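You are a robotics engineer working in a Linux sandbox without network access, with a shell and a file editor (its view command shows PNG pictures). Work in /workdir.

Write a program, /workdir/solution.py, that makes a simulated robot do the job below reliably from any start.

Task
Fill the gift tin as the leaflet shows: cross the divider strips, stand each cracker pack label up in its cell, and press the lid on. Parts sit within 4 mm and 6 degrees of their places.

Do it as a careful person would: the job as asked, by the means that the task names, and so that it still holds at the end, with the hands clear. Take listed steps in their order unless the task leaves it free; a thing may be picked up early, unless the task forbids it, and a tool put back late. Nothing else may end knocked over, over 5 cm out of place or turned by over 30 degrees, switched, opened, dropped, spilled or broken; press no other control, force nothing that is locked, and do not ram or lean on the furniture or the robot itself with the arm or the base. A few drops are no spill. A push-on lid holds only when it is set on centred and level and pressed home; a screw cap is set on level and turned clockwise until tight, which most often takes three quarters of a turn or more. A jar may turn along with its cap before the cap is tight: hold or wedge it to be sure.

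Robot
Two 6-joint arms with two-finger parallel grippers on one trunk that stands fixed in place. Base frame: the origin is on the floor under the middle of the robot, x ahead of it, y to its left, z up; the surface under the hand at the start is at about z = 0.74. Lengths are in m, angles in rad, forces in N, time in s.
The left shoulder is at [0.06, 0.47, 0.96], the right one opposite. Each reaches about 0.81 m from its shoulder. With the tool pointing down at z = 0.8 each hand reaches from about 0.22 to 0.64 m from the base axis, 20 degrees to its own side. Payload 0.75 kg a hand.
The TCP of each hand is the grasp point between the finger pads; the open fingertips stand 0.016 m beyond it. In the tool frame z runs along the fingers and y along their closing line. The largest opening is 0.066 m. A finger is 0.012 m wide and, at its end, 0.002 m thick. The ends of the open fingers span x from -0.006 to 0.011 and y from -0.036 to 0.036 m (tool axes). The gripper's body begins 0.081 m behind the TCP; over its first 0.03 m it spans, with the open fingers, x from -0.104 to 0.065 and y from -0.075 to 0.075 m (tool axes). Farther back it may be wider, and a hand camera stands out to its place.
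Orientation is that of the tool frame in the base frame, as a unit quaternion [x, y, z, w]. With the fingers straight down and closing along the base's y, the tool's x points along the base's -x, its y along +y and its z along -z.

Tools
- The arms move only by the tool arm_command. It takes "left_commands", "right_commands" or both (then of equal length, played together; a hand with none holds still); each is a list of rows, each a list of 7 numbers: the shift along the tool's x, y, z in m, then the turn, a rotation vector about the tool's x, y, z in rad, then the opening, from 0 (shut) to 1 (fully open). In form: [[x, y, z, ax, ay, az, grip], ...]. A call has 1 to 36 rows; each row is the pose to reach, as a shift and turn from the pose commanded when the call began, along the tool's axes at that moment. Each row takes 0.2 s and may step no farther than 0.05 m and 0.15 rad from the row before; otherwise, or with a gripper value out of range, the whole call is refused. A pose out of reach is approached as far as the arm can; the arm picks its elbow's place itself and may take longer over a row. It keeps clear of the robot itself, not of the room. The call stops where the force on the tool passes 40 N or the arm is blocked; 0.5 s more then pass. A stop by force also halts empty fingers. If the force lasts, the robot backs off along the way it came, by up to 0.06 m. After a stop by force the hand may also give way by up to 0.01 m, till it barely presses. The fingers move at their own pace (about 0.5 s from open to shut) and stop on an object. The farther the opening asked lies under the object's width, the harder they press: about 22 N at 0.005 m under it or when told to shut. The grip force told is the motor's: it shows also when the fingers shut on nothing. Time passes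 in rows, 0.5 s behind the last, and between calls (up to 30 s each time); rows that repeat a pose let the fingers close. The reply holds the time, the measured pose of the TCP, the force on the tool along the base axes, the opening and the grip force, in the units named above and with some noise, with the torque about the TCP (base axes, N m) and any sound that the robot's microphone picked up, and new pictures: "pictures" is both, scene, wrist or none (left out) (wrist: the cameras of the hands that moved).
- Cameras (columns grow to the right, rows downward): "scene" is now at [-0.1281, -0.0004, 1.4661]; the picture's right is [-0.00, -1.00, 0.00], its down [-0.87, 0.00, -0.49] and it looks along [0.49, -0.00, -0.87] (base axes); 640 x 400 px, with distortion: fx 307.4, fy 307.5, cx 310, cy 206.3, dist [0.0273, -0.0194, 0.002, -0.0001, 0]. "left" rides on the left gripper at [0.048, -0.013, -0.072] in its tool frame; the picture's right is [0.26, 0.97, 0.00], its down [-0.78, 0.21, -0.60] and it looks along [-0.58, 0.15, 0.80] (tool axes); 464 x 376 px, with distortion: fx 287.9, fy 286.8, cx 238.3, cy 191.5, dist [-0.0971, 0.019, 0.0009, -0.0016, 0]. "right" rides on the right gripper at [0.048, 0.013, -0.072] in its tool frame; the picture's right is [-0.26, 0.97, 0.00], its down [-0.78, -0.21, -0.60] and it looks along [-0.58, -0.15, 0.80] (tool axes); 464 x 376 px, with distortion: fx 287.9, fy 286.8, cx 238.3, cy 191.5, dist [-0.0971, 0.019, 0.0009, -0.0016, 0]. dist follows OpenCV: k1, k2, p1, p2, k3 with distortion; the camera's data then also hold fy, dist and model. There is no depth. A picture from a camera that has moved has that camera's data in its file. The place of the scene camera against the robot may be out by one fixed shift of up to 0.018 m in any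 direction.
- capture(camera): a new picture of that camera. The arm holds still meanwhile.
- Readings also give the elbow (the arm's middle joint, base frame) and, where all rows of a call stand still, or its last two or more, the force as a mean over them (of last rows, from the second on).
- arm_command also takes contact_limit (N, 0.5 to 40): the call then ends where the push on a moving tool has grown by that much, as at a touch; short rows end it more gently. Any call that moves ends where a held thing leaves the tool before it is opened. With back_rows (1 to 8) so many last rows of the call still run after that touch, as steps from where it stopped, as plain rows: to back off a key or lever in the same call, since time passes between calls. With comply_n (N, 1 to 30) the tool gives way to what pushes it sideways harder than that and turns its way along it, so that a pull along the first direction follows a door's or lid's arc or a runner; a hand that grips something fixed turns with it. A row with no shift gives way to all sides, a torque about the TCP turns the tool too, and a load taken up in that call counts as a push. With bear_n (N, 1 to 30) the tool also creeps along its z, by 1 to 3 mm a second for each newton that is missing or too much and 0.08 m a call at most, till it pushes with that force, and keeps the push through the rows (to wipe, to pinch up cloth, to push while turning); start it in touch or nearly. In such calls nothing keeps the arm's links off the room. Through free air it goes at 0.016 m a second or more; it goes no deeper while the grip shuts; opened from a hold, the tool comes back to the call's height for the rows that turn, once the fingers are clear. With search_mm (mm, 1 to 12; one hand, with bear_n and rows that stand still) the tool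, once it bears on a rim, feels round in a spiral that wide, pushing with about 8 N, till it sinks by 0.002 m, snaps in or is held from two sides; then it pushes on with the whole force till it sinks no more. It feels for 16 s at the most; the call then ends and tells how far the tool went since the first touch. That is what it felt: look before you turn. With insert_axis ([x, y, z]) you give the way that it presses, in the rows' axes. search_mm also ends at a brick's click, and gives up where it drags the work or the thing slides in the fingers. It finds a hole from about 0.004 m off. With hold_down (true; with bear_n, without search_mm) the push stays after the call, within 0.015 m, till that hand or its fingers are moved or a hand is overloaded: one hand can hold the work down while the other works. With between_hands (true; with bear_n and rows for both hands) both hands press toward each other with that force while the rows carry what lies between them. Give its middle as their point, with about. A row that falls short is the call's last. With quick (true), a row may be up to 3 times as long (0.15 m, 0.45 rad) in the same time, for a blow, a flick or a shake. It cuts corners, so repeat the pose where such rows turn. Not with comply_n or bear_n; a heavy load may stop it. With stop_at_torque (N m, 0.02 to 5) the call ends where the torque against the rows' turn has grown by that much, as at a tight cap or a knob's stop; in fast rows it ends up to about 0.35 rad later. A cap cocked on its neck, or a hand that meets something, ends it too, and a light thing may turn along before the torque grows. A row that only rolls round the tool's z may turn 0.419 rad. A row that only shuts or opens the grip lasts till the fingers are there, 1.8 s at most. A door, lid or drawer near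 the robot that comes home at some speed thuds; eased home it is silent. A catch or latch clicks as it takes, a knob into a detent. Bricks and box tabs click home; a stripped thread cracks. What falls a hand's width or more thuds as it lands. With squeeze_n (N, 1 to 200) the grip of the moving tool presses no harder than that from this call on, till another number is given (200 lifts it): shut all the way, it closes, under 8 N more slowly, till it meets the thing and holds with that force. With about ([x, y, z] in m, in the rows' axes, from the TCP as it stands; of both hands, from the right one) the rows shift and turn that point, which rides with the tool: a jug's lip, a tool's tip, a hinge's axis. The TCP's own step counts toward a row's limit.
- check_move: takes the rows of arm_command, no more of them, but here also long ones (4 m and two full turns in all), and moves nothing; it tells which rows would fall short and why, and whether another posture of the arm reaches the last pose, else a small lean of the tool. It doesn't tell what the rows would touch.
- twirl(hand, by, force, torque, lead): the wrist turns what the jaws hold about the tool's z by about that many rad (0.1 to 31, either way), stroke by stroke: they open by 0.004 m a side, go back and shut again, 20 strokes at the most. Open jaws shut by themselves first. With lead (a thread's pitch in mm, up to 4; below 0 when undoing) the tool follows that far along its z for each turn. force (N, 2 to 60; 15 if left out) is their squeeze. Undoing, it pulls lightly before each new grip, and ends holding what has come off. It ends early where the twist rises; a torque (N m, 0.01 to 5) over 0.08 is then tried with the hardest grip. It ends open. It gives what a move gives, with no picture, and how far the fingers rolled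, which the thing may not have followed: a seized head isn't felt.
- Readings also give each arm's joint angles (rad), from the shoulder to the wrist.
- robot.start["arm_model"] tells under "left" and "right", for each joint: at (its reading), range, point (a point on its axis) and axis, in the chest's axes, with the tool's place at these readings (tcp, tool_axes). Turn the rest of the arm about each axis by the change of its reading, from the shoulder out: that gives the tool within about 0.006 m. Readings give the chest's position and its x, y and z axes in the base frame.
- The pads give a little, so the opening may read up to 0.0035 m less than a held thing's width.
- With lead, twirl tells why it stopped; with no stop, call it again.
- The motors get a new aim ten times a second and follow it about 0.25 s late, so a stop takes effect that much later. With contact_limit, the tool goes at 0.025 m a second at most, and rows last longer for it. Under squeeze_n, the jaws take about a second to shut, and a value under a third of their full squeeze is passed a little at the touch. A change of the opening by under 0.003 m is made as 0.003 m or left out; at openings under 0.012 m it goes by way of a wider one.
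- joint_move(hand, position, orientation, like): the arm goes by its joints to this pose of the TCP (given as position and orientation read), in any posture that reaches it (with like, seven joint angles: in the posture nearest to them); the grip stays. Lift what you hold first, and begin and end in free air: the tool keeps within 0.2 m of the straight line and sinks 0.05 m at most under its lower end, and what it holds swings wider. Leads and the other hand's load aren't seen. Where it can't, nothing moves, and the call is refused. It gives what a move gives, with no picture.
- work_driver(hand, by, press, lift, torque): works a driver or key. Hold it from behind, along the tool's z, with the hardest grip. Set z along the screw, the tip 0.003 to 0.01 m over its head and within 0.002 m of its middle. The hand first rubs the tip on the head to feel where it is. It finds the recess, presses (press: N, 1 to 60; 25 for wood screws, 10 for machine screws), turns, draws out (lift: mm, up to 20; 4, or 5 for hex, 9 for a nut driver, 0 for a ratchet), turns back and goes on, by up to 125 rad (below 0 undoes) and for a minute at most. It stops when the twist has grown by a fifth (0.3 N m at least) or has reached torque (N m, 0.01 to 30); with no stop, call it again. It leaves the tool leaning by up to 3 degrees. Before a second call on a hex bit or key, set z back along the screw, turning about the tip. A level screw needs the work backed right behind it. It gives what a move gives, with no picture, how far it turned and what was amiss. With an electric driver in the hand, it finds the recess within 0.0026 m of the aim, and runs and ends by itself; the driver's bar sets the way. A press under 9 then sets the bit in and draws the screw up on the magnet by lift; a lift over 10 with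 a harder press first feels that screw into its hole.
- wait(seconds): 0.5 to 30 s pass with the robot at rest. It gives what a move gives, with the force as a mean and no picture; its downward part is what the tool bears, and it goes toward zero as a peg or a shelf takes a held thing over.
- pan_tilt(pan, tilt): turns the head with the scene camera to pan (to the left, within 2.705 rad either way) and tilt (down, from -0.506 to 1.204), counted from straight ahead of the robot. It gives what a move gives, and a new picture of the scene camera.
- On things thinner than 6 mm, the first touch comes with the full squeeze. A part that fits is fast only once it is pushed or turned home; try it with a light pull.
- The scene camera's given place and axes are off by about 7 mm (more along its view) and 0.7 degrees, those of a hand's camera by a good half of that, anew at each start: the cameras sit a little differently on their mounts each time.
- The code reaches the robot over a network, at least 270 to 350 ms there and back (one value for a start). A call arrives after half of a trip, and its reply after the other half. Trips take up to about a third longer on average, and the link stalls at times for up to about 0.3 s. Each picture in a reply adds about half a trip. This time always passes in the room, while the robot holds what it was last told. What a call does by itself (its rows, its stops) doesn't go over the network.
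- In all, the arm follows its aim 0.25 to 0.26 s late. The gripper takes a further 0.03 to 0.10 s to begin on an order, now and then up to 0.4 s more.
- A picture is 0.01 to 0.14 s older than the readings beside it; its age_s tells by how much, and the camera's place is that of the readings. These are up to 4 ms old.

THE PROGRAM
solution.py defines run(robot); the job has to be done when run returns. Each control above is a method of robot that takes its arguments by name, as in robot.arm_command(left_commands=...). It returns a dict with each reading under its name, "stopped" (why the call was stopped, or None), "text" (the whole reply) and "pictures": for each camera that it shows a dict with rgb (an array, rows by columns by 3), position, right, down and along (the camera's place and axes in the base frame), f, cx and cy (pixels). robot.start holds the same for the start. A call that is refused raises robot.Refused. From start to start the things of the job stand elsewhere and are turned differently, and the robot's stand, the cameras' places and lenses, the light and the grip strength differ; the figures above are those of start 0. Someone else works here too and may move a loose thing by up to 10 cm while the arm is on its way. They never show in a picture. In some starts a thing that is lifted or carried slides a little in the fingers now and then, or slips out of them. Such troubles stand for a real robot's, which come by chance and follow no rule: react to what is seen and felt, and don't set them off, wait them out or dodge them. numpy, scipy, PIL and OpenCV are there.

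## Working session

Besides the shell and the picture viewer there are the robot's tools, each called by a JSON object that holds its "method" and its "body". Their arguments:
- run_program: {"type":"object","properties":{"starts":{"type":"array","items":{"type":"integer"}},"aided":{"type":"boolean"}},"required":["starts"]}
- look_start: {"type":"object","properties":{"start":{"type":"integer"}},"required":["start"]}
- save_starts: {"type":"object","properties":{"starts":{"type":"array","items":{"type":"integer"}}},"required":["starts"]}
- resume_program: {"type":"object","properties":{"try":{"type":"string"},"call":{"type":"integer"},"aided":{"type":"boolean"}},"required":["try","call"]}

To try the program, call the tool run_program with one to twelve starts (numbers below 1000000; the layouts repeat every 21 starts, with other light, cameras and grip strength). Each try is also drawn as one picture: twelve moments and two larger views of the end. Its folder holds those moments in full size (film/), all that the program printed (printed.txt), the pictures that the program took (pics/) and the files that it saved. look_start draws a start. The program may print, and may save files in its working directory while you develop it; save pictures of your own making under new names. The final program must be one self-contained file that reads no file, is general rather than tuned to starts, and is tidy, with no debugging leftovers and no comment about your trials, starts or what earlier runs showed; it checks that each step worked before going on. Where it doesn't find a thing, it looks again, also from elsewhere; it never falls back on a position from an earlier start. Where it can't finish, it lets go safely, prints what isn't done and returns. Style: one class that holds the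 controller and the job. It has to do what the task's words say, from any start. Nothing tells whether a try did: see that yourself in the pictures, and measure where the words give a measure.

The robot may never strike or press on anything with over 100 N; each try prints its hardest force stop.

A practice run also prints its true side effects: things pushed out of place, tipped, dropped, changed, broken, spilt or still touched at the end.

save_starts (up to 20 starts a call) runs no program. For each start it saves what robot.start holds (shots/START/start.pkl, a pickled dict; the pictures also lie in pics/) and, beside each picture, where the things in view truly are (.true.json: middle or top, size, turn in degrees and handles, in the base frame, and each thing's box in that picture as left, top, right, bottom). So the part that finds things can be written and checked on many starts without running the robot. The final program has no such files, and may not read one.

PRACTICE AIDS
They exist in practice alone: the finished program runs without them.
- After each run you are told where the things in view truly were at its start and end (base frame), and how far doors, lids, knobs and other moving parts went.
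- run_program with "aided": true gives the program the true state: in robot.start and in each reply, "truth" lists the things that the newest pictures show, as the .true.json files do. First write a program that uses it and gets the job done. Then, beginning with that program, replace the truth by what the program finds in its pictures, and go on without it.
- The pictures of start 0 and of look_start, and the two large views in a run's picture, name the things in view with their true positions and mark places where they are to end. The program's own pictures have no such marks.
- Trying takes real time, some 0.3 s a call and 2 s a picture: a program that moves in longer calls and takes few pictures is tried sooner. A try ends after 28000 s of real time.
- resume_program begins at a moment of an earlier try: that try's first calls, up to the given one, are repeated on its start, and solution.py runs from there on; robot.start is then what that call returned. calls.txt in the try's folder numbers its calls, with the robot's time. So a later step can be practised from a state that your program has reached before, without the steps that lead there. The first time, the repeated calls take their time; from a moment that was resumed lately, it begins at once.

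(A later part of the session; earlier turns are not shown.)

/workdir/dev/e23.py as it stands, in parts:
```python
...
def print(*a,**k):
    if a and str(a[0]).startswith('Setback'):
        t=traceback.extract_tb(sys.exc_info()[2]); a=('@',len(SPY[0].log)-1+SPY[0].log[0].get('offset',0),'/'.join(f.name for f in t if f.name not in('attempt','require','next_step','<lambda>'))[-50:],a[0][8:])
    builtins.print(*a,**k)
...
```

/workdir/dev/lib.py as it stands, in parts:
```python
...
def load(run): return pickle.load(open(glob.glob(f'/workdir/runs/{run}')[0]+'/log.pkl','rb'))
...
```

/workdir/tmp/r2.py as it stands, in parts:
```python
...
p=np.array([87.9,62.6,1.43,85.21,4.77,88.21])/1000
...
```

View /workdir/tmp/a.png

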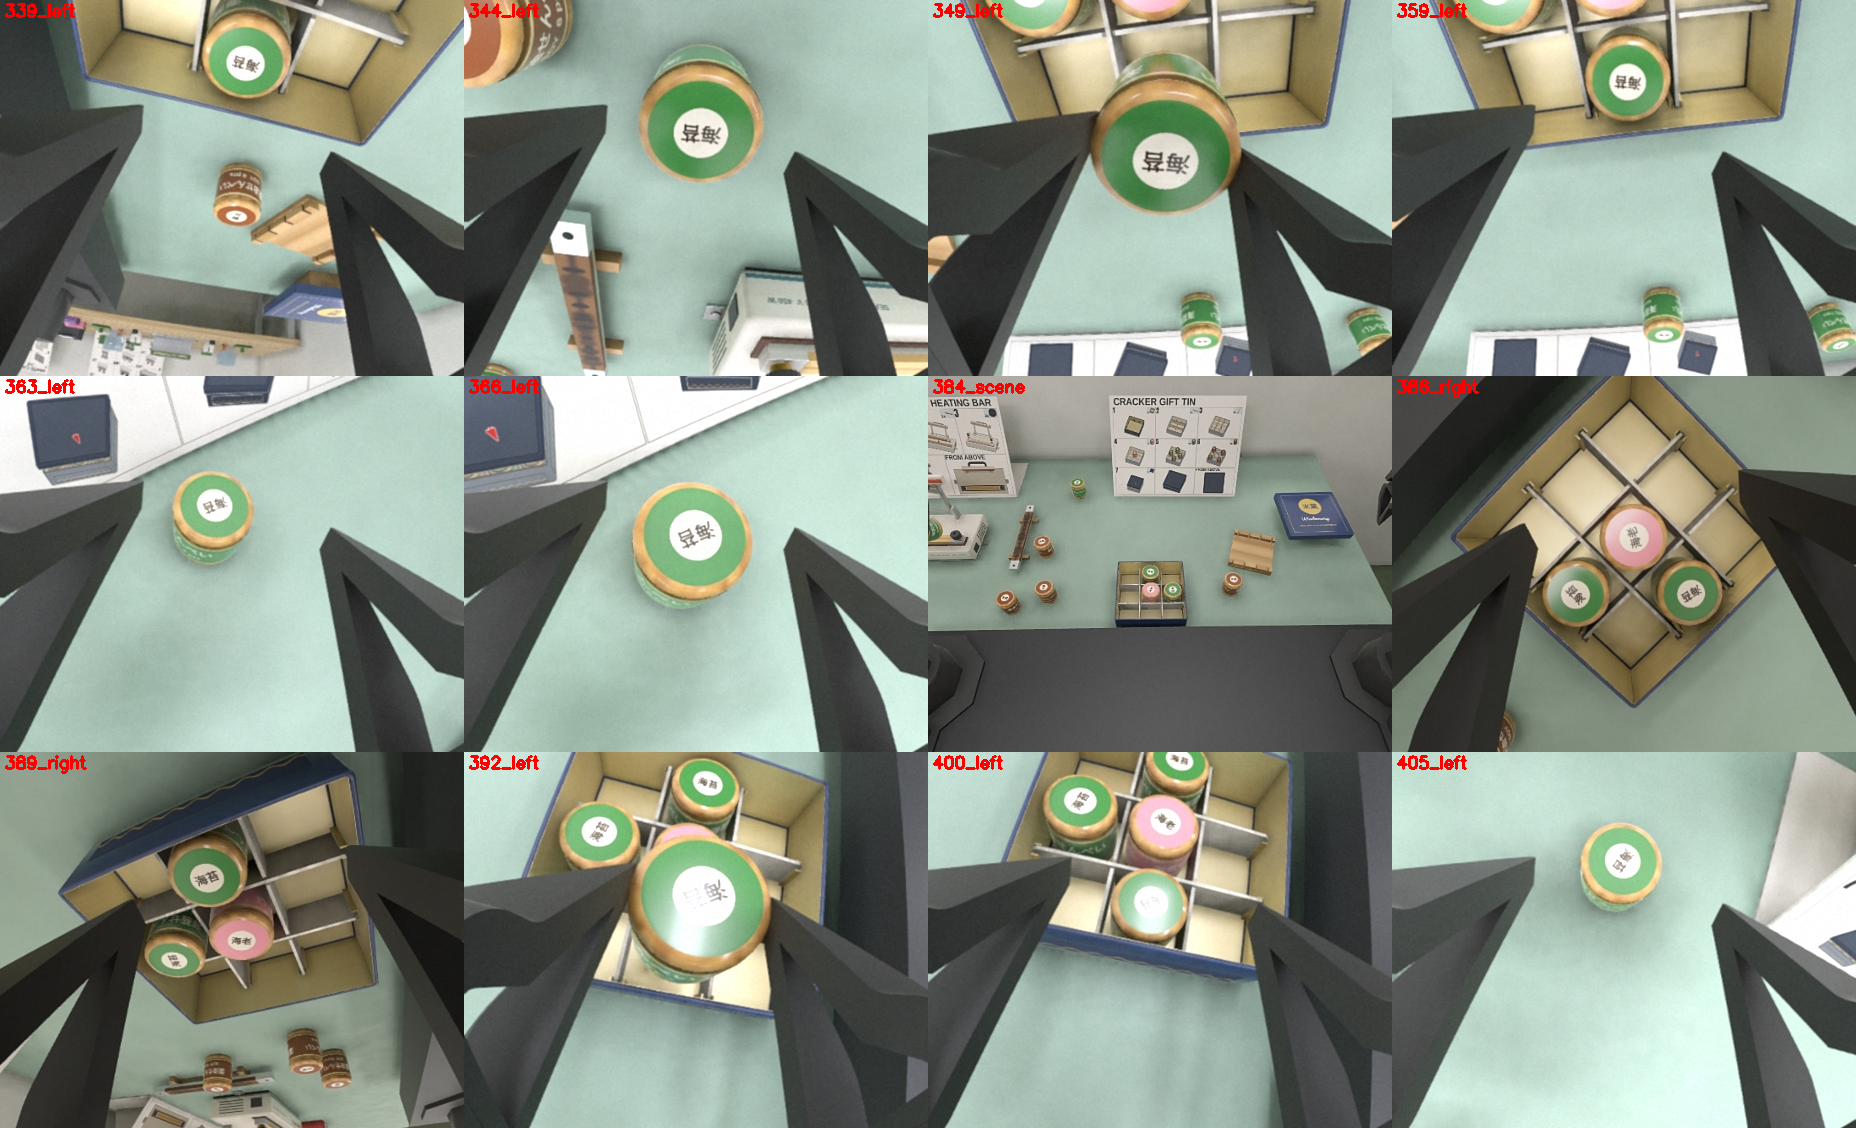

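View /workdir/runs/055_start545/film.png

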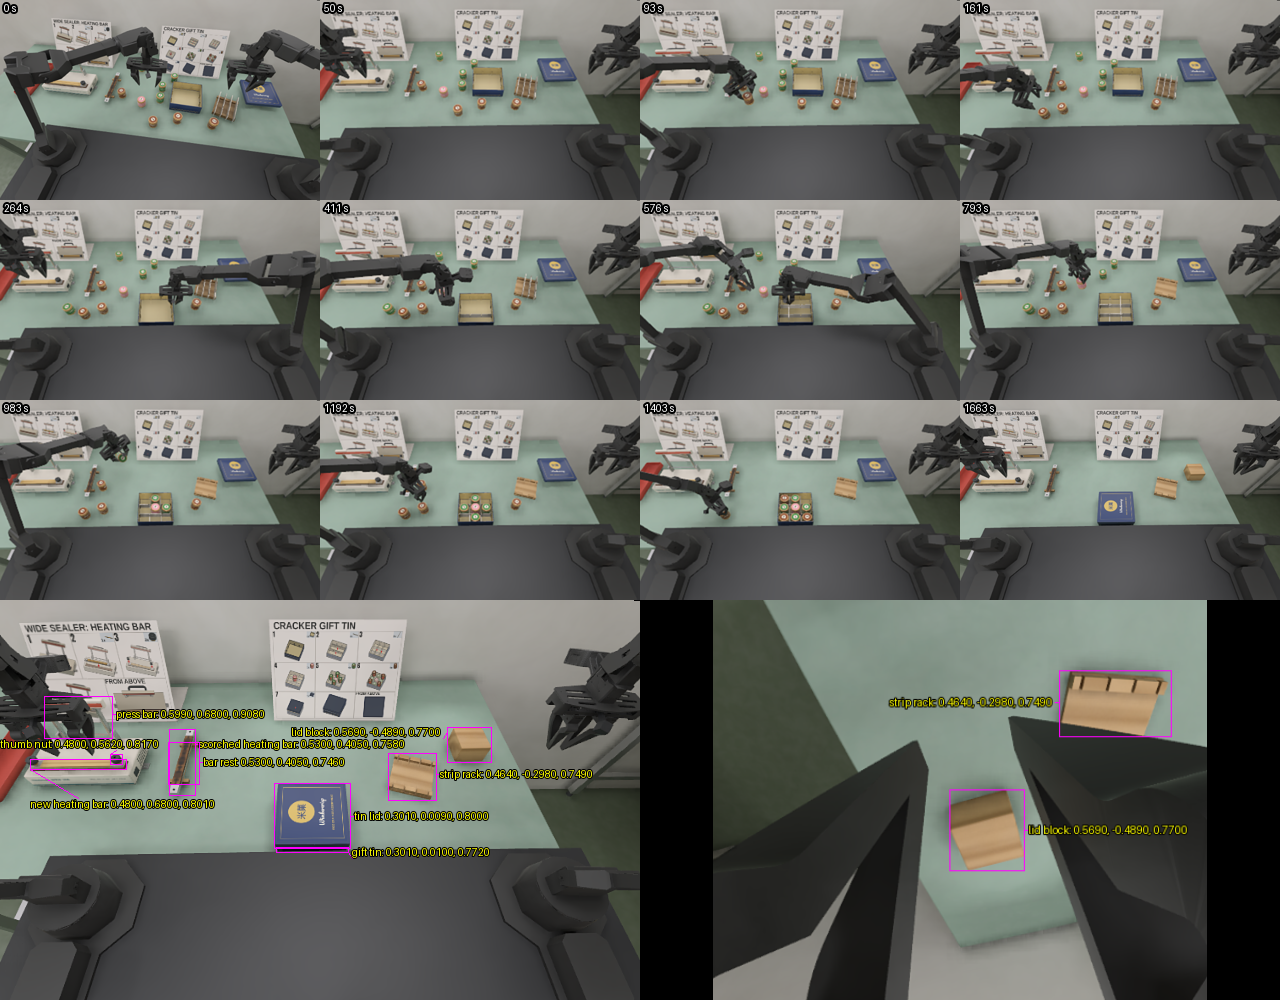

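```bash
cd /workdir; wc -l src/*; grep -n "def " src/*.py | awk -F: '{print $1":"$2":"$3}' | cut -c1-150 | sed -n 1,200p
```

```text
   217 src/a_geometry.py
   172 src/b_vision.py
   207 src/c_models.py
   210 src/c_survey.py
   391 src/d_core.py
   282 src/e_plan.py
   667 src/f_job.py
    99 src/g_work.py
     4 src/z_run.py
  2249 total
src/a_geometry.py:31:def unit(v)
src/a_geometry.py:35:def turn(axis, angle=1.0)
src/a_geometry.py:39:def frame(rotation=np.eye(3), position=(0, 0, 0))
src/a_geometry.py:45:def shift(offset)
src/a_geometry.py:49:def twist(vector)
src/a_geometry.py:53:def untwist(pose)
src/a_geometry.py:57:def carry(pose, points)
src/a_geometry.py:61:def adjoint(pose)
src/a_geometry.py:67:def scatter(position, angle)
src/a_geometry.py:72:def upright(position, yaw)
src/a_geometry.py:76:def bearing(direction)
src/a_geometry.py:80:def yaw_of(pose)
src/a_geometry.py:84:def axes(along, closing)
src/a_geometry.py:91:def wrap(angle, period=2 * np.pi)
src/a_geometry.py:95:def eased(rows)
src/a_geometry.py:103:def links(hand, q)
src/a_geometry.py:117:def jacobian(hand, q)
src/a_geometry.py:122:def weight_torques(hand, q)
src/a_geometry.py:133:def joints_for(hand, pose, near=None)
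src/a_geometry.py:153:def within_limits(q, margin=0.0)
src/a_geometry.py:157:def camera_mount(hand)
src/a_geometry.py:165:def hand_parts(opening)
src/a_geometry.py:180:def hand_points(opening)
src/a_geometry.py:184:def pinch(pose, lean)
src/a_geometry.py:189:def raised(pose, height)
src/a_geometry.py:193:def hover(pose)
src/a_geometry.py:198:def between(start, end, shares)
src/a_geometry.py:204:def strain(joints)
src/a_geometry.py:211:def cost_of(plan)
src/a_geometry.py:215:def require(condition, setback)
src/b_vision.py:5:def view_of(picture)
src/b_vision.py:12:def project(view, points)
src/b_vision.py:23:def rays(view, pixels)
src/b_vision.py:31:def sample(image, pixels)
src/b_vision.py:38:def in_sight(view, points, margin=4)
src/b_vision.py:49:def shadow(points)
src/b_vision.py:58:def edge(start, end, toward, contrast, line=False, spacing=0.007)
src/b_vision.py:66:def ring(radius, contrast, count)
src/b_vision.py:72:def moved(pose, edges)
src/b_vision.py:79:def profiles(view, pose, model, reach)
src/b_vision.py:105:def best_draws(found, spread, count=3)
src/b_vision.py:112:    def scores(draws, width)
src/b_vision.py:138:def snap(view, pose, model, guess, spread, reaches=(8, 5, 3, 2))
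src/b_vision.py:164:def fit_model(view, guess, model, spread)
src/c_models.py:19:def finger_edges(opening)
src/c_models.py:30:def finger_wedges(mount, opening)
src/c_models.py:40:def lid_edges(eye)
src/c_models.py:55:def rack_edges(eye, strips=range(4))
src/c_models.py:72:def strip_edges(eye)
src/c_models.py:89:def open_to_view(points, eye, seated, cells)
src/c_models.py:91:    def at_height(height)
src/c_models.py:103:def tin_edges(eye, seated=0, cells=())
src/c_models.py:107:        def across(x, z, *kind, span=(-end, end))
src/c_models.py:123:def foot_edges(eye)
src/c_models.py:130:def seat_edges(eye, seat, cells=())
src/c_models.py:145:def pack_edges(flavour)
src/c_models.py:152:def box_points(half_x, half_y, height)
src/c_models.py:161:def strip_holds()
src/c_models.py:170:def slot_room(held)
src/c_models.py:177:def pack_hold(lean, short=0.0)
src/c_models.py:186:def stray_holds()
src/c_models.py:196:def lid_hold(slant, flip, pitch)
src/c_models.py:204:def lid_hooked(quarter, slope, overshoot=0.0, height=0.0)
src/c_survey.py:8:def tints(view)
src/c_survey.py:16:def whiteness(view)
src/c_survey.py:23:def level_grid(centre, half, cell, height)
src/c_survey.py:29:def peaks(scores, grid, least, apart)
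src/c_survey.py:39:def label_scores(image, flavour, cell, blur)
src/c_survey.py:57:def find_packs(view, camera, centre, half, height, least=0.52)
src/c_survey.py:69:def hue(colour)
src/c_survey.py:74:def flavour_at(view, top)
src/c_survey.py:81:def pack_skin()
src/c_survey.py:91:def skin_map(view, flavour)
src/c_survey.py:100:def lying_axes(upward)
src/c_survey.py:108:def fit_pack(sights, flavour, near, tops)
src/c_survey.py:113:    def scores(draws)
src/c_survey.py:139:def wrapper_spots(view, camera, flavour)
src/c_survey.py:147:def shade_shares(image)
src/c_survey.py:149:    def features(colour)
src/c_survey.py:157:def square(x, y)
src/c_survey.py:179:def find_bar(view, camera)
src/c_survey.py:189:def outlines(view, camera, thing, model, last_yaw)
src/c_survey.py:191:    def misfit(pose)
src/d_core.py:21:def box_gap(points, pose, half)
src/d_core.py:26:def crowding(hand, path)
src/d_core.py:35:    def __init__(self, robot)
src/d_core.py:69:    def call(self, control, **arguments)
src/d_core.py:76:    def joints(self, hand)
src/d_core.py:83:    def arm_base(self, hand, state)
src/d_core.py:86:    def tool(self, hand, q=None, state=None)
src/d_core.py:92:    def solve(self, hand, pose, near=None, margin=0.0)
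src/d_core.py:98:    def lag_terms(self, hand, q, heading)
src/d_core.py:103:    def lead(self, hand, q, heading)
src/d_core.py:107:    def learn_lag(self, hand, aim, heading)
src/d_core.py:119:    def jump(self, hand, q)
src/d_core.py:127:    def send(self, hand, aims, **options)
src/d_core.py:147:    def follow(self, hand, path, free=True, **options)
src/d_core.py:157:    def route(self, hand, poses, near=None, margin=0.0)
src/d_core.py:167:    def settle(self, hand, pose, tolerance, free)
src/d_core.py:175:    def glide(self, hand, pose, step=0.012, tolerance=None, free=True)
src/d_core.py:186:    def sinks_to(self, hand, pose)
src/d_core.py:194:    def work_down(self, hand, pose)
src/d_core.py:206:    def body(self, hand)
src/d_core.py:211:    def skyline(self, points, margin)
src/d_core.py:218:    def altitude(self, pose, body)
src/d_core.py:223:    def swing(self, hand, q)
src/d_core.py:244:    def squeeze(self, hand, opening, force=200)
src/d_core.py:250:    def parking(self, hand)
src/d_core.py:253:    def park(self, hand)
src/d_core.py:258:    def picture(self, camera)
src/d_core.py:262:    def view(self, camera, reading)
src/d_core.py:280:    def behind_loads(self, view)
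src/d_core.py:287:    def calibrate_mount(self, view, opening)
src/d_core.py:297:    def camera(self, view, state=None)
src/d_core.py:305:    def place(self, thing, state=None)
src/d_core.py:309:    def loosen(self, thing, position, yaw, pose=None)
src/d_core.py:317:    def expected(self, view, thing, state)
src/d_core.py:326:    def see(self, view, thing, model, share=0.6, rough=None)
src/d_core.py:357:    def see_load(self, view, hand, model, spread, share=0.6)
src/d_core.py:366:    def viewpoint(self, hand, target, toward, distance, roll=None, avoid=())
src/e_plan.py:4:    def whim(self)
src/e_plan.py:8:    def pack_tops(self, tin, but=None)
src/e_plan.py:13:    def cell_top(self, cell, tin)
src/e_plan.py:16:    def headroom(self, poses, opening, margin, tin=None, tops=(), rack=True, lid=True)
src/e_plan.py:34:    def strip_pose(self, strip)
src/e_plan.py:37:    def plan_seat(self, held, seat, tin)
src/e_plan.py:48:    def plan_strip(self, strip, seat, tin)
src/e_plan.py:68:    def plan_strips(self, tin, count)
src/e_plan.py:71:        def plan(strip, seat)
src/e_plan.py:84:    def pack_grips(self, top, hands, tin, tops, steepest=1.0)
src/e_plan.py:105:    def plan_drop(self, hand, held, top, tin, tops, lying=False)
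src/e_plan.py:122:    def plan_pack(self, top, cells, hands, tin, tops)
src/e_plan.py:134:    def bare_table(self, spot)
src/e_plan.py:140:    def stray_grips(self, stray, tin, tops)
src/e_plan.py:157:    def plan_aside(self, grips, flavour, way, tops)
src/e_plan.py:174:    def in_the_way(self, poses, opening, but=None)
src/e_plan.py:181:    def plan_cover(self, held, near, tin)
src/e_plan.py:196:    def plan_lid(self, tin)
src/e_plan.py:215:    def awkwardness(self, tin, stages, limit)
src/e_plan.py:226:    def tin_room(self, tin)
src/e_plan.py:232:    def plan_drag(self, way, hands)
src/e_plan.py:234:        def gap(pack)
src/e_plan.py:256:    def plan_way(self, stages)
src/e_plan.py:258:        def remoteness(spot)
src/e_plan.py:281:    def open_cells(self, flavour)
src/f_job.py:4:    def tin_model(self)
src/f_job.py:7:    def rack_model(self)
src/f_job.py:10:    def free_hands(self)
src/f_job.py:13:    def holder(self, kind)
src/f_job.py:16:    def other_hand(self, hand)
src/f_job.py:22:    def go_look(self, hand, target, toward, distance, roll=None)
src/f_job.py:26:    def views_of(self, hand, target, distance)
src/f_job.py:33:    def study_tin(self, hand, count)
src/f_job.py:44:    def overviews(self)
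src/f_job.py:52:    def close_views(self, target, distance, sides=((-0.3, 0),))
src/f_job.py:64:    def spot(self, thing, model)
src/f_job.py:77:    def spot_bar(self)
src/f_job.py:82:    def wanting(self)
src/f_job.py:88:    def spot_packs(self)
src/f_job.py:100:    def study_stray(self, flavour, near)
src/f_job.py:107:    def find_stray(self, flavour)
src/f_job.py:121:    def stands_on_table(self, stray)
src/f_job.py:125:    def over_tin(self, point)
src/f_job.py:128:    def look_over(self)
src/f_job.py:154:    def sight_pack(self, view, flavour, top)
src/f_job.py:162:    def locate_pack(self, hand, flavour, near)
src/f_job.py:169:    def shows_strip(self, view, seat)
src/f_job.py:176:    def shows_pack(self, view, cell)
src/f_job.py:188:    def grips(self, hand, kind)
src/f_job.py:192:    def grasp(self, hand, kind, force=200)
src/f_job.py:196:    def take_pack(self, pack, grip)
src/f_job.py:200:        def gripping(top)
src/f_job.py:223:    def check_pack(self, hand)
src/f_job.py:230:    def let_go(self, hand, opening)
src/f_job.py:239:    def set_aside(self, pack, way)
src/f_job.py:241:        def plan_for(pack)
src/f_job.py:258:    def right_stray(self, stray)
src/f_job.py:276:    def set_down(self, hand, place)
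src/f_job.py:284:    def put_back(self, hand)
src/f_job.py:286:        def reaches(place)
src/f_job.py:296:    def bring_tin(self, stages)
src/f_job.py:313:    def drag_tin(self, drag, way)
src/f_job.py:338:    def read_slots(self, view)
src/f_job.py:355:    def study_rack(self, hand)
src/f_job.py:363:    def clear_rack(self)
src/f_job.py:369:    def take_strip(self)
src/f_job.py:395:    def watch_tin(self, hand="left", sides=((-0.4, 0.7), (0.6, 0.6), (-0.8, 0.1)))
src/f_job.py:405:    def see_tin(self, view)
src/f_job.py:408:    def sight_across_strip(self, hand)
src/f_job.py:420:    def set_strip(self)
src/f_job.py:429:        def seated(height, askew=0.0, aside=0.0)
src/f_job.py:461:    def set_pack(self, flavour)
src/f_job.py:476:    def lower_pack(self, hand)
src/f_job.py:480:        def plan()
src/f_job.py:487:        def standing(height)
src/f_job.py:511:    def check_filling(self)
src/f_job.py:523:    def take_lid(self)
src/f_job.py:534:        def holding(back=0.0)
src/f_job.py:550:    def return_lid(self, hand)
src/f_job.py:565:    def lay_lid(self)
```

```bash
cd /workdir; ls runs/055_start545/film; for p in 359_left 363_left 366_left 386_right 392_left; do python3 -c "
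import json;d=json.load(open('runs/055_start545/pics/$p.json'));print('$p',{k:d[k] for k in d if k in('position','along','right','time','age_s')})"; done; sed -n 1,5p runs/055_start545/calls.txt
```

```text
00_0s.png
01_50s.png
02_93s.png
03_161s.png
04_264s.png
05_411s.png
06_576s.png
07_793s.png
08_983s.png
09_1192s.png
10_1403s.png
11_1663s.png
359_left {'position': [0.3094, 0.0136, 0.9598], 'right': [0.1303, 0.9915, -0.0028], 'along': [0.6075, -0.082, -0.79], 'age_s': 0.118}
363_left {'position': [0.6012, 0.0659, 0.9498], 'right': [-0.5852, -0.7894, 0.185], 'along': [0.085, -0.2866, -0.9543], 'age_s': 0.109}
366_left {'position': [0.6312, 0.0454, 0.8996], 'right': [-0.5832, -0.79, 0.1888], 'along': [0.0805, -0.2875, -0.9544], 'age_s': 0.114}
386_right {'position': [0.2902, 0.0075, 1.0005], 'right': [0.6917, 0.7209, 0.0427], 'along': [0.1326, -0.0686, -0.9888], 'age_s': 0.093}
392_left {'position': [0.3071, 0.1033, 0.9563], 'right': [-0.9679, -0.1646, 0.1898], 'along': [-0.1504, -0.226, -0.9625], 'age_s': 0.097}
1 1.4 s pan_tilt
2 3.6 s joint_move
3 5.5 s joint_move
4 5.9 s capture
5 13.7 s arm_command
```

```bash
cd /workdir; sed -n 1,30p src/d_core.py; sed -n 115,258p src/d_core.py; sed -n 186,296p src/f_job.py; sed -n 461,522p src/f_job.py; cat src/g_work.py
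```

```text
# Where each unknown lies in the calibration filter's state.
SLOTS = {"left": slice(0, 15), "right": slice(15, 30), "scene": slice(30, 36),
         "tin": slice(36, 40), "rack": slice(40, 44), "lid": slice(44, 48), "pack": slice(48, 52)}

# What the hands keep clear of. The sealer's spare bar, its body and its raised press are boxes
# given as (middle, half size, height) from the middle of that bar.
CLEAR_HEIGHT, PLATE_EDGE, PLATE_TOP = 0.82, 0.172, 0.833
BLOCK_HALF, RACK_HALF = 0.045, np.array([STRIP_HALF, 0.062])
SEALER = [((0, 0, 0), (0.145, 0.045), 0.026), ((0, 0.28, 0), (0.11, 0.18), 0.1), ((0.15, 0.28, 0), (0.17, 0.15), 0.3)]

# How things are held and carried.
PACK_GRIP_DEPTH, PACK_LIFT, PACK_RELEASE, PACK_SQUEEZE = 0.007, 0.078, 0.0535, 12
STRIP_GRIP_DEPTH, STRIP_LIFT, STRIP_ASKEW, LID_CARRY = 0.018, 0.072, 0.28, 0.895
SHUT = 0.0009
GRIP_WIDTHS = {"strip": (SHUT, 0.005), "wall": (SHUT, 0.006), "pack": (0.044, 0.056), "lid": (0.015, 0.028)}
MOST_SETBACKS = 6


def box_gap(points, pose, half):
    """How far, seen from above, the points lie outside a box that stands at `pose`."""
    return (np.abs(carry(inv(pose), points)[..., :2]) - half).max(-1)


def crowding(hand, path):
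    """How awkwardly near the robot's plate the hand comes as the robot itself reckons it, by these joint readings."""
    points = np.vstack([carry(links(hand, q)[0], hand_points(WIDEST)) for q in path])
    return 40 * max(0, 0.03 - norm(np.maximum(points[:, ::2] - [PLATE_EDGE, PLATE_TOP], 0), axis=1).min())

                gain = spread @ terms / (terms @ spread @ terms + noises[joint] ** 2)
                self.lag[hand][joint] += gain * miss
                self.lag_spread[hand][joint] = spread - np.outer(gain, terms @ spread)

    def jump(self, hand, q):
        """Goes to q by the robot's own joint move, after which the commanded pose is known exactly."""
        aim = self.lead(hand, q, np.zeros(6))
        pose = links(hand, aim)[0]
        self.call("joint_move", hand=hand, position=pose[:3, 3].tolist(), like=np.insert(aim, 2, 0).tolist(),
                  orientation=Rotation.from_matrix(pose[:3, :3]).as_quat().tolist())
        self.aim[hand], self.adrift[hand] = aim, 0

    def send(self, hand, aims, **options):
        """Commands these joint angles one after the other; tells whether all of them were run."""
        steps = [self.aim[hand]]
        for aim in aims:
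            step = untwist(inv(links(hand, steps[-1])[0]) @ links(hand, aim)[0])
            count = int(max(norm(step[:3]) / 0.04, norm(step[3:]) / 0.12)) + 1
            steps += list(np.linspace(steps[-1], aim, count + 1)[1:])
        steps = steps[1:]
        while steps:
            origin, rows = inv(links(hand, self.aim[hand])[0]), []
            while steps and len(rows) < 36 and (not rows or norm(rows[-1][3:6]) < 1.9):
                self.aim[hand] = steps.pop(0)
                rows.append([*untwist(origin @ links(hand, self.aim[hand])[0]).tolist(), self.opening[hand] / WIDEST])
            self.call("arm_command", **{hand + "_commands": rows}, **options)
            self.adrift[hand] += 1
            if self.reading["stopped"] or "out of reach" in self.reading["text"]:
                self.aim[hand], self.adrift[hand] = self.joints(hand), np.inf
                return False
        return True

    def follow(self, hand, path, free=True, **options):
        """Takes the joints along `path`, leading each by its friction, and leaves them at rest."""
        path = np.vstack([self.joints(hand), path])
        headings = np.clip(np.gradient(path, axis=0) * len(path) / 0.002, -1, 1)
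        aims = [self.lead(hand, q, heading) for q, heading in zip(path, headings)]
        done = self.send(hand, aims + [aims[-1]] * 2 + [self.lead(hand, path[-1], np.zeros(6))], **options)
        if done and free and self.adrift[hand] < np.inf:
            self.learn_lag(hand, aims[-1], headings[-1])
        return done

    def route(self, hand, poses, near=None, margin=0.0):
        """The joint readings that take the tool through these poses, or None where the arm can't follow."""
        path = []
        for pose in poses:
            near = self.solve(hand, pose, near, margin)
            if near is None or (path and np.abs(near - path[-1]).max() > 0.8):
                return None
            path.append(near)

    def settle(self, hand, pose, tolerance, free):
        """Corrects the tool's pose until it lies within `tolerance` of `pose`."""
        for _ in range(5):
            miss = untwist(inv(pose) @ self.tool(hand))
            if norm(miss[:2]) < tolerance and abs(miss[2]) < 1.5 * tolerance and norm(miss[3:]) < 14 * tolerance:
                break
            self.glide(hand, pose, free=free)

    def glide(self, hand, pose, step=0.012, tolerance=None, free=True):
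        """Moves the tool in a straight line to `pose`, by `step` a row."""
        start = self.tool(hand)
        change = untwist(inv(start) @ pose)
        shares = eased(max(norm(change[:3]), 0.2 * norm(change[3:])) / step)
        path = self.route(hand, between(start, pose, shares), self.joints(hand))
        require(path is not None, f"the {hand} arm can't reach along its way")
        require(self.follow(hand, path, free), f"the {hand} arm was stopped")
        if tolerance:
            self.settle(hand, pose, tolerance, free)

    def sinks_to(self, hand, pose):
        """Lowers the tool to `pose`, in a second go if the joints stick; tells whether it got there."""
        for _ in range(2):
            self.glide(hand, pose, 0.005, free=False)
            if self.tool(hand)[2, 3] < pose[2, 3] + 0.004:
                return True
        return False

    def work_down(self, hand, pose):
        """Lowers the tool to `pose` in short steps, each correcting the last; tells whether nothing caught."""
        drift, miss = np.zeros(3), (self.tool(hand) - pose)[:3, 3]
        while miss[2] > 0.0025:
            goal = max(-0.0015, miss[2] - (0.006 if miss[2] > 0.02 else 0.009))
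            self.glide(hand, shift(goal * Z - drift) @ pose, 0.002, free=False)
            before, miss = miss, (self.tool(hand) - pose)[:3, 3]
            drift = np.clip(drift + 0.6 * miss * [1, 1, 0], -0.0015, 0.0015)
            if before[2] - miss[2] < 0.0012:
                break
        return miss[2] < 0.004

    def body(self, hand):
        """Points on the hand and on what it holds, in the tool frame."""
        load, points = self.load[hand], hand_points(WIDEST)
        return np.vstack([points, carry(load.pose, SHAPES[load.kind])]) if load else points

    def skyline(self, points, margin):
        """How high above the table the robot's plate and the sealer stand within `margin` of each point."""
        zones = [(points[:, 0] - PLATE_EDGE, PLATE_TOP - TABLE)]
        if self.bar is not None:
            zones += [(box_gap(points, self.bar @ shift(middle), half), height) for middle, half, height in SEALER]
        return np.max([(gaps < margin) * height for gaps, height in zones], 0)

    def altitude(self, pose, body):
        """How far the body at `pose` stays above the height that clears all things on the table."""
        points = carry(pose, body)
        return (points[:, 2] - np.maximum(CLEAR_HEIGHT, TABLE + 0.017 + self.skyline(points, 0.01))).min()

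    def swing(self, hand, q):
        """Goes to q along a straight line of the joints, arched so that the hand and its load stay high."""
        require(q is not None, f"the {hand} arm can't reach its goal")
        lift = np.eye(6)[1]
        if self.joints(hand)[4] * q[4] < 0:
            self.swing(hand, self.joints(hand) - 0.3 * lift)
            self.jump(hand, q - 0.35 * lift)
        start, body = self.joints(hand), self.body(hand)
        span = np.abs(q - start)
        if span.max() < 0.02:
            return
        shares = eased(max(span[3:].max() / 0.11, span[:3].max() / 0.06))
        least = min(0.01, *(self.altitude(self.tool(hand, end), body) for end in (start, q))) - 0.002
        for arch in np.arange(0, 0.7, 0.04):
            path = start + np.outer(shares, q - start) - arch * np.outer(np.sin(np.pi * shares), lift)
            if min(self.altitude(self.tool(hand, step), body) for step in path) >= least:
                break
        require(self.follow(hand, path), f"the {hand} arm was stopped")
        if self.adrift[hand] > 12:
            self.jump(hand, q)

    def squeeze(self, hand, opening, force=200):
        """Opens or shuts the fingers where they are; gives the opening that they reach."""
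        self.opening[hand] = opening
        self.send(hand, [self.aim[hand]] * (3 if force == 200 else 7), squeeze_n=force)
        return self.reading[hand + "_opening"]

    def parking(self, hand):
        return joints_for(hand, frame(axes(-Z, Y), [0.3, -0.47 * SIDE[hand], 1.05]))

    def park(self, hand):
        self.swing(hand, self.parking(hand))

    # The cameras and their calibration.

    def picture(self, camera):
    # The steps of the job.

    def grips(self, hand, kind):
        least, most = GRIP_WIDTHS[kind]
        return least < self.reading[hand + "_opening"] < most

    def grasp(self, hand, kind, force=200):
        self.squeeze(hand, 0, force)
        require(self.grips(hand, kind), f"the {hand} hand missed the {kind}")

    def take_pack(self, pack, grip):
        """Looks closely at the pack, takes it by its top and lifts it."""
        hand = grip.hand

        def gripping(top):
            poses = [upright(top, grip.heading) @ pack_hold(grip.lean, short) for short in np.arange(7) * 0.002]
            return next((pose for pose in poses if self.solve(hand, pose, margin=0.005) is not None), poses[0])

        self.doubted.append(pack.top)
        self.park(HANDS[hand == "left"])
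        self.opening[hand] = WIDEST
        self.swing(hand, self.solve(hand, hover(gripping(pack.top))))
        pack.top = top = self.locate_pack(hand, pack.flavour, pack.top)
        pose = gripping(top)
        self.swing(hand, self.solve(hand, hover(pose)))
        self.glide(hand, raised(pose, 0.022), tolerance=0.002)
        last = self.sight_pack(self.picture(hand), pack.flavour, top)
        require(last is not None and norm(last - top) < 0.005, f"a {pack.flavour} pack isn't where it was")
        top, pose = last, gripping(last)
        self.glide(hand, pose, 0.006, 0.0013)
        self.grasp(hand, "pack", PACK_SQUEEZE)
        held = inv(self.tool(hand)) @ upright(top, grip.heading)
        held[1, 3] = 0
        self.load[hand] = Record(kind="pack", pose=held, home=upright(top, grip.heading), flavour=pack.flavour)
        self.packs, self.doubted = [other for other in self.packs if other is not pack], []
        self.glide(hand, raised(pose, PACK_LIFT))

    def check_pack(self, hand):
        """Looks how the pack lies in the hand; gives the picture."""
        view, model = self.picture(hand), pack_edges(self.load[hand].flavour)
        spreads = (scatter([0.004 * slide, 0.0007, 0.004 * slide], [0.01, 0.08 * slide, 0.001]) for slide in (1, 2.5))
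        require(any(self.see_load(view, hand, model, spread) for spread in spreads), "the pack isn't seen in the hand")
        return view

    def let_go(self, hand, opening):
        """Opens the fingers a little and draws them up clear before they open all the way."""
        self.squeeze(hand, opening)
        self.load[hand] = None
        start = self.tool(hand)
        self.glide(hand, raised(start, 0.035), 0.007)
        self.opening[hand] = WIDEST
        self.glide(hand, hover(start))

    def set_aside(self, pack, way):
        """Stands the pack where it is off the tin's way and easy to take later, first clearing what hinders that."""
        def plan_for(pack):
            tops = self.pack_tops(way[0], but=pack)
            return self.plan_aside(self.pack_grips(pack.top, self.free_hands(), way[0], tops), pack.flavour, way, tops)

        plan = plan_for(pack)
        if plan is None:
            self.doubted.append(pack.top)
            grip = next(self.pack_grips(pack.top, self.free_hands(), way[0], []), None)
            require(grip, f"a {pack.flavour} pack is out of reach")
            hindering = self.in_the_way([upright(pack.top, grip.heading) @ grip.hold], WIDEST, but=pack)
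            pack, plan = next(((other, plan) for other in hindering if (plan := plan_for(other))), (pack, None))
            require(plan, f"a {pack.flavour} pack can't be taken")
        self.take_pack(pack, plan.grip)
        self.set_down(plan.grip.hand, plan.place)
        pack.top = self.locate_pack(plan.grip.hand, pack.flavour, plan.place[:3, 3])
        self.packs.append(pack)

    def right_stray(self, stray):
        """Stands a fallen pack up on a free spot, or else lays it there to be stood up next; gives how it ends."""
        tin = self.place("tin")
        tops = self.pack_tops(tin)
        plan = self.plan_aside(islice(self.stray_grips(stray, tin, tops), 20), stray.flavour, [tin], tops)
        require(plan, f"a fallen {stray.flavour} pack can't be taken")
        hand, pose = plan.grip.hand, plan.grip.pose
        self.opening[hand] = plan.grip.opening
        self.swing(hand, self.solve(hand, hover(pose)))
        self.glide(hand, pose @ shift(-0.04 * Z), tolerance=0.0015)
        self.glide(hand, pose, 0.005, 0.0013, free=False)
        self.grasp(hand, "pack", PACK_SQUEEZE)
        self.load[hand] = Record(kind="pack", pose=inv(plan.grip.hold), home=plan.place, flavour=stray.flavour)
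        self.glide(hand, raised(pose, PACK_LIFT))
        self.set_down(hand, plan.place)
        self.park(hand)
        return self.study_stray(stray.flavour, carry(plan.place, -PACK_HEIGHT / 2 * Z))

    def set_down(self, hand, place):
        """Stands the hand's pack or strip at this place."""
        pose = place @ inv(self.load[hand].pose)
        self.swing(hand, self.solve(hand, raised(pose, PACK_LIFT)))
        self.glide(hand, raised(pose, 0.015), tolerance=0.002 if self.load[hand].kind == "pack" else 0.0006)
        self.glide(hand, pose, 0.004, free=False)
        self.let_go(hand, min(WIDEST, self.reading[hand + "_opening"] + 0.01))

    def put_back(self, hand):
        """Stands the hand's pack or strip where it was taken, or as near to that as the arm reaches."""
        def reaches(place):
            pose = place @ inv(load.pose)
            return self.route(hand, [raised(pose, PACK_LIFT), pose], margin=0.01) is not None

        load = self.load[hand]
        places = (load.home @ shift(along * X) for along in (0, 0.006, -0.006, 0.012, -0.012))
        self.set_down(hand, next(filter(reaches, places), load.home))
        if load.kind == "strip":
            self.racked.append(load.number)

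    def bring_tin(self, stages):
    def set_pack(self, flavour):
        """Puts a pack of this flavour into a cell, the hardest to reach first, or else brings one nearer."""
        hand = self.holder("pack")
        if hand is None:
            tin, cells = self.place("tin"), self.open_cells(flavour)
            packs = [pack for pack in self.packs if pack.flavour == flavour]
            require(packs, f"no {flavour} pack can be seen")
            plans = [(pack, self.plan_pack(pack.top, cells, HANDS, tin, self.pack_tops(tin, pack))) for pack in packs]
            if not any(plan for _, plan in plans):
                return self.set_aside(min(packs, key=lambda pack: pack.top[0]), [tin])
            pack, plan = max(((pack, plan) for pack, plan in plans if plan), key=lambda entry: entry[1].cost)
            self.take_pack(pack, plan.grip)
            hand = plan.grip.hand
        self.lower_pack(hand)

    def lower_pack(self, hand):
        """Stands the hand's pack in a cell of its flavour and checks that it does."""
        load = self.load[hand]

        def plan():
            tin = self.place("tin")
            drops = [(cell, self.plan_drop(hand, load.pose, self.cell_top(cell, tin), tin, self.pack_tops(tin)))
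                     for cell in self.open_cells(load.flavour)]
            require(any(drop for _, drop in drops), "the pack's cell is out of reach")
            return min(((cell, drop) for cell, drop in drops if drop), key=lambda entry: entry[1].cost)

        def standing(height):
            return raised(upright(self.cell_top(cell, self.place("tin")), drop.heading) @ inv(load.pose), height)

        for _ in range(3):
            (cell, drop), held = plan(), load.pose
            self.swing(hand, self.solve(hand, standing(PACK_LIFT)))
            view = self.check_pack(hand)
            if norm(carry(load.pose, SHAPES["pack"]) - carry(held, SHAPES["pack"]), axis=1).max() < 0.004:
                break
        if not self.see_tin(view):
            other = HANDS[hand == "left"]
            require(any(map(self.see_tin, self.watch_tin(other))), "the tin isn't where it was")
            self.park(other)
        self.glide(hand, standing(0.065), 0.008, 0.0012)
        self.glide(hand, standing(0.04), 0.007, 0.001)
        for height in (0.028, drop.height):
            require(self.sinks_to(hand, standing(height)), "the pack catches above its cell")
        self.settle(hand, standing(drop.height), 0.0008, free=False)
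        self.let_go(hand, PACK_RELEASE)
        self.loosen("tin", 0.001, 0.005)
        views = self.views_of(hand, self.cell_top(cell, self.place("tin")), 0.2)
        require(any(self.shows_pack(view, cell) for view in views), "the pack doesn't stand in its cell")
        self.filled[cell] = load.flavour

    def check_filling(self):
        """Sees to it that all nine packs still stand in their cells; slanting views show those that glare."""
        unseen = list(self.filled)
        for hand in HANDS:
            self.park(HANDS[hand == "left"])
            for view in filter(self.see_tin, self.watch_tin(hand, ((0, 0.1), (-0.6, 0.6), (0.5, 0.3), (0, 0.9)))):
                unseen = [cell for cell in unseen if not self.shows_pack(view, cell)]
                if not unseen:
                    return self.park(hand)
        self.filled = {cell: flavour for cell, flavour in self.filled.items() if cell not in unseen}
        raise RuntimeError("not all packs can be seen in their cells")


    # The job as a whole.

    def wake(self):
        """Takes both arms from where they start to their resting places and turns the head to the bench."""
        for hand in HANDS:
            self.view(hand, self.reading)
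        self.call("pan_tilt", pan=0, tilt=1.0)
        for hand in HANDS:
            self.jump(hand, self.parking(hand))

    def withdraw(self, hand):
        """Takes the hand straight up and out of the way. It keeps a pack or a strip, but lays the lid back."""
        if self.load[hand]:
            self.send(hand, [self.aim[hand]] * 7)
            narrowest = PACK_RADIUS if self.load[hand].kind == "pack" else SHUT
            if self.reading[hand + "_opening"] < narrowest or self.reading[hand + "_grasp_force"] < 3:
                self.load[hand] = None
            elif self.load[hand].kind == "lid":
                self.return_lid(hand)
        if not self.load[hand] and self.opening[hand] == 0:
            self.squeeze(hand, min(WIDEST, self.reading[hand + "_opening"] + 0.012))
        lack = 0.01 - self.altitude(self.tool(hand), self.body(hand))
        if lack > 0 and not self.load[hand] and self.tool(hand)[2, 2] > -0.5:
            self.glide(hand, self.tool(hand) @ shift(-0.03 * Z), 0.005, free=False)
        if lack > 0:
            inward = unit((SHOULDER[hand] - self.tool(hand)[:3, 3]) * [1, 1, 0])
            goals = (shift(lack * (Z + slope * inward)) @ self.tool(hand) for slope in (0, 0.3, -0.3, 0.8))
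            goal = next((goal for goal in goals if self.solve(hand, goal, self.joints(hand)) is not None), None)
            if goal is not None:
                self.glide(hand, goal, 0.006, free=False)
        if not self.load[hand]:
            self.opening[hand] = WIDEST
        self.park(hand)

    def withdraw_both(self, returned=()):
        """Takes both hands out of the way; loads of the kinds in `returned` go back to where they were taken."""
        for hand in sorted(HANDS, key=lambda hand: (hand != "left" or not self.holder("lid"), -self.tool(hand)[2, 3])):
            self.withdraw(hand)
        for hand in filter(None, map(self.holder, returned)):
            self.put_back(hand)
            self.park(hand)

    def take_stock(self):
        """Finds all things anew, and stands up the packs that have fallen."""
        self.look_over()
        while stray := next(filter(None, map(self.find_stray, self.wanting())), None):
            for _ in range(4):
                if stray and not self.stands_on_table(stray):
                    stray = self.right_stray(stray)
            require(stray and self.stands_on_table(stray), "a fallen pack won't stand up")
            self.packs.append(Record(flavour=stray.flavour, top=np.r_[stray.pose[:2, 3], TABLE + PACK_HEIGHT]))

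    def next_step(self):
        """Does the next step of the leaflet."""
        flavour = next((flavour for flavour in CELLS if self.open_cells(flavour)), None)
        if self.seated < 4:
            self.bring_tin(["strip", "strips", "packs", "lid"])
            self.set_strip()
        elif flavour:
            self.bring_tin(["packs", "lid"])
            self.set_pack(flavour)
        elif self.covered:
            self.press_lid()
        else:
            self.bring_tin(["lid"])
            self.check_filling()
            self.take_lid()
            self.lay_lid()

    def undone(self):
        """The parts of the job that are still to do."""
        return ([f"divider strip {seat + 1}" for seat in range(self.seated, 4)]
                + [f"a {flavour} pack" for flavour in CELLS for _ in self.open_cells(flavour)]
                + ["laying the lid on"] * (not self.covered) + ["pressing the lid home"] * (not self.closed))

    def attempt(self, *steps):
        """Runs the steps one after the other; tells whether they all went well."""
        try:
            for step in steps:
                step()
        except (RuntimeError, ValueError, self.robot.Refused) as setback:
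            print(f"Setback: {setback}.")
            return False
        return True

    def work(self):
        """Goes through the job, starting afresh from what is seen after each setback."""
        going, fewest = self.attempt(self.wake, self.take_stock), np.inf
        while not self.closed and self.setbacks < MOST_SETBACKS:
            if len(self.undone()) < fewest:
                fewest, self.setbacks = len(self.undone()), 0
            if going:
                going = self.attempt(self.next_step)
            else:
                self.setbacks += 1
                going = self.attempt(lambda: self.withdraw_both(["pack", "strip"][:self.setbacks - 1]), self.take_stock)
        any(self.attempt(lambda: self.withdraw_both(["pack", "strip"])) for _ in range(3))
        print("The tin is filled and closed." if self.closed else f"Not done: {', '.join(self.undone())}.")
```

View /workdir/runs/055_start545/film/08_983s.png

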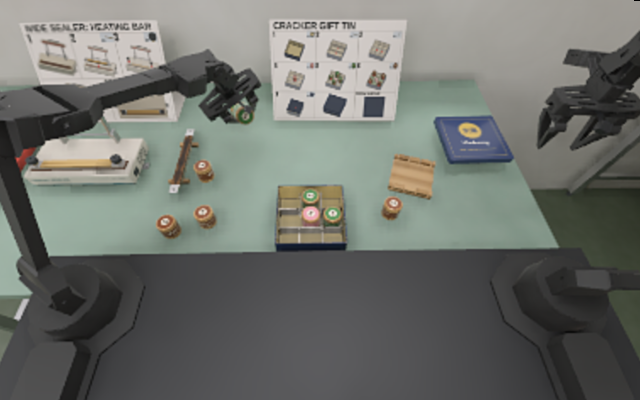

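```bash
cd /workdir; cat mk.sh; cat dev/e20.py; sed -n 31,112p src/d_core.py; cat src/z_run.py
```

```text
#!/bin/bash
# usage: mk.sh dev/eN.py  (experiment)  |  mk.sh (final)
cd /workdir
if [ -n "$1" ]; then cat src/[a-y]*.py dev/spy.py $1 > solution.py; else cat src/*.py > solution.py; fi
python3 -m py_compile solution.py && rm -rf __pycache__
import builtins
def print(*a,**k):
    if a and str(a[0]).startswith('Setback'):
        t=traceback.extract_tb(sys.exc_info()[2]); a=('@',len(SPY[0].log)-1+SPY[0].log[0].get('offset',0),'/'.join(f.name for f in t if f.name not in('attempt','require','next_step','<lambda>'))[-50:],a[0][8:])
    builtins.print(*a,**k)
SPY=[]
def report(spy):
    L=spy.log; k=[i for i,e in enumerate(L) if 'take_lid' in e['tag'] and len(pickle.loads(e['job'])['filled'])==9]
    seen={}
    for e in L[:k[0] if k else None]:
        tr=(e['o'].get('truth') or []) if e['o'].get('pictures') else []
        T=[t for t in tr if 'gift' in t['name']]
        if not T: continue
        T=upright(T[0]['centre'],wrap(np.radians(T[0]['yaw']),np.pi/2))
        for t in tr:
            p=carry(inv(T),t['centre'])
            if 'pack' in t['name'] and np.abs(p[:2]).max()<.09:
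                c=np.rint(p[:2]/CELL); seen[tuple(c)]=(norm(p[:2]-c*CELL)*1000,p[2]*1000,t['tilt'])
    if seen: print('packs',len(seen),'worst',np.max(list(seen.values()),0))
def experiment(job,spy):
    SPY.append(spy)
    if 'RUN' in globals(): restore(job,RUN,CALL); job.wake=job.withdraw_both; globals().get('prepare',lambda j:0)(job)
    job.work(); report(spy)

_fit=fit_pack
def fit_pack(sights,flavour,near,tops):
    f=_fit(sights,flavour,near,tops)
    if len(sights)>1:
        t=min(truth(SPY[0],flavour),key=lambda t:norm(t['centre']-f.middle),default=None)
        print('fit',len(SPY[0].log)-1+SPY[0].log[0].get('offset',0),'%.2f'%f.score,'tilt %.0f'%np.degrees(np.arccos(f.pose[2,2])),t and ('%.0f mm'%(norm(t['centre']-f.middle)*1000),t['tilt']))
    return f
_aside=GiftTinJob.plan_aside
def aside(self,*a):
    p=_aside(self,*a)
    if p and hasattr(p.grip,'opening'): print('grip',p.grip.hand,p.grip.opening,p.grip.lying)
    return p
GiftTinJob.plan_aside=aside

class GiftTinJob:
    """Controls both arms and the cameras, and does the job with them."""

    def __init__(self, robot):
        self.robot = robot
        self.reading = robot.start
        self.aim = {hand: self.joints(hand) for hand in HANDS}
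        self.adrift = {hand: np.inf for hand in HANDS}
        self.opening = {hand: WIDEST for hand in HANDS}
        lag = np.array([[0, 0, 2.2, 0], [0, -2.9, 3.5, 1.6], [0, -2.3, 3, 1], [0, -7, 2.5, 1],
                        [0, -4, 3, 1], [0, 0, 3, 0]]) / 1000
        doubt = np.array([[0.5, 0, 1, 0], [2, 0.4, 2, 0.3], [1, 0.4, 1.5, 0.2], [1, 2, 1, 1],
                          [1, 2, 1, 1], [1, 0, 1, 0]]) / 1000
        self.lag = {hand: lag.copy() for hand in HANDS}
        self.lag_spread = {hand: np.array([np.diag(row ** 2) for row in doubt]) for hand in HANDS}
        self.mount = {hand: camera_mount(hand) for hand in HANDS}
        self.mount_fits = {hand: [] for hand in HANDS}
        arm = [0.025, 0.012, 0.012, 0.04, 0.035, 0.035] + [0.004] * 6 + [0.003] * 3
        self.state = np.zeros(52)
        self.spread = np.diag(np.array(arm + arm + [0.012] * 6 + [0.001] * 16) ** 2)
        self.load = {hand: None for hand in HANDS}
        self.scene = None
        self.bar = None
        self.block = None
        self.berth = None
        self.packs = []
        self.doubted = []
        self.racked = list(range(4))
        self.slots_up = {}
        self.seated = 0
        self.filled = {}
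        self.covered = False
        self.snapped = False
        self.closed = False
        self.setbacks = 0
        self.random = np.random.default_rng(0)

    def call(self, control, **arguments):
        """Uses one of the robot's controls, keeps its readings and listens for the lid."""
        self.reading = {**self.reading, **getattr(self.robot, control)(**arguments)}
        self.snapped |= "snap" in self.reading["text"]

    # The arms.

    def joints(self, hand):
        """The joint angles as read, refined by the finer reading of the tool's position."""
        q = np.delete(self.reading[hand + "_joint angles"], 2)
        slopes = jacobian(hand, q)[:3]
        miss = self.reading[hand + "_position"] - links(hand, q)[0][:3, 3]
        return q + slopes.T @ np.linalg.solve(slopes @ slopes.T + 0.04 * np.eye(3), miss)

    def arm_base(self, hand, state):
        return shift(SHOULDER[hand]) @ twist(state[SLOTS[hand]][6:12]) @ shift(-SHOULDER[hand])

    def tool(self, hand, q=None, state=None):
        """Where the tool truly is at joint readings q, as far as the calibration tells."""
        state = self.state if state is None else state
        q = self.joints(hand) if q is None else q
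        return self.arm_base(hand, state) @ links(hand, q + state[SLOTS[hand]][:6])[0]

    def solve(self, hand, pose, near=None, margin=0.0):
        """The joint readings at which the tool truly is at `pose`, or None."""
        q = joints_for(hand, inv(self.arm_base(hand, self.state)) @ pose, near)
        q = None if q is None else q - self.state[SLOTS[hand]][:6]
        return q if within_limits(q, margin) else None

    def lag_terms(self, hand, q, heading):
        """What each joint's lag behind its command is taken to depend on."""
        torques = weight_torques(hand, q)
        return np.column_stack([np.ones(6), torques, heading, heading * np.abs(torques)])

    def lead(self, hand, q, heading):
        """The command that brings the soft joints to q against their weight and friction."""
        return q + (self.lag[hand] * self.lag_terms(hand, q, heading)).sum(1)

    def learn_lag(self, hand, aim, heading):
        """Updates the model of the joints' lag by where the last move came to rest."""
        q = self.joints(hand)
        noises = np.array([1.2, 1.5, 3, 3, 3, 3]) / 1000
        for joint, terms in enumerate(self.lag_terms(hand, q, heading)):
            miss = aim[joint] - q[joint] - self.lag[hand][joint] @ terms


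def run(robot):
    GiftTinJob(robot).work()
```

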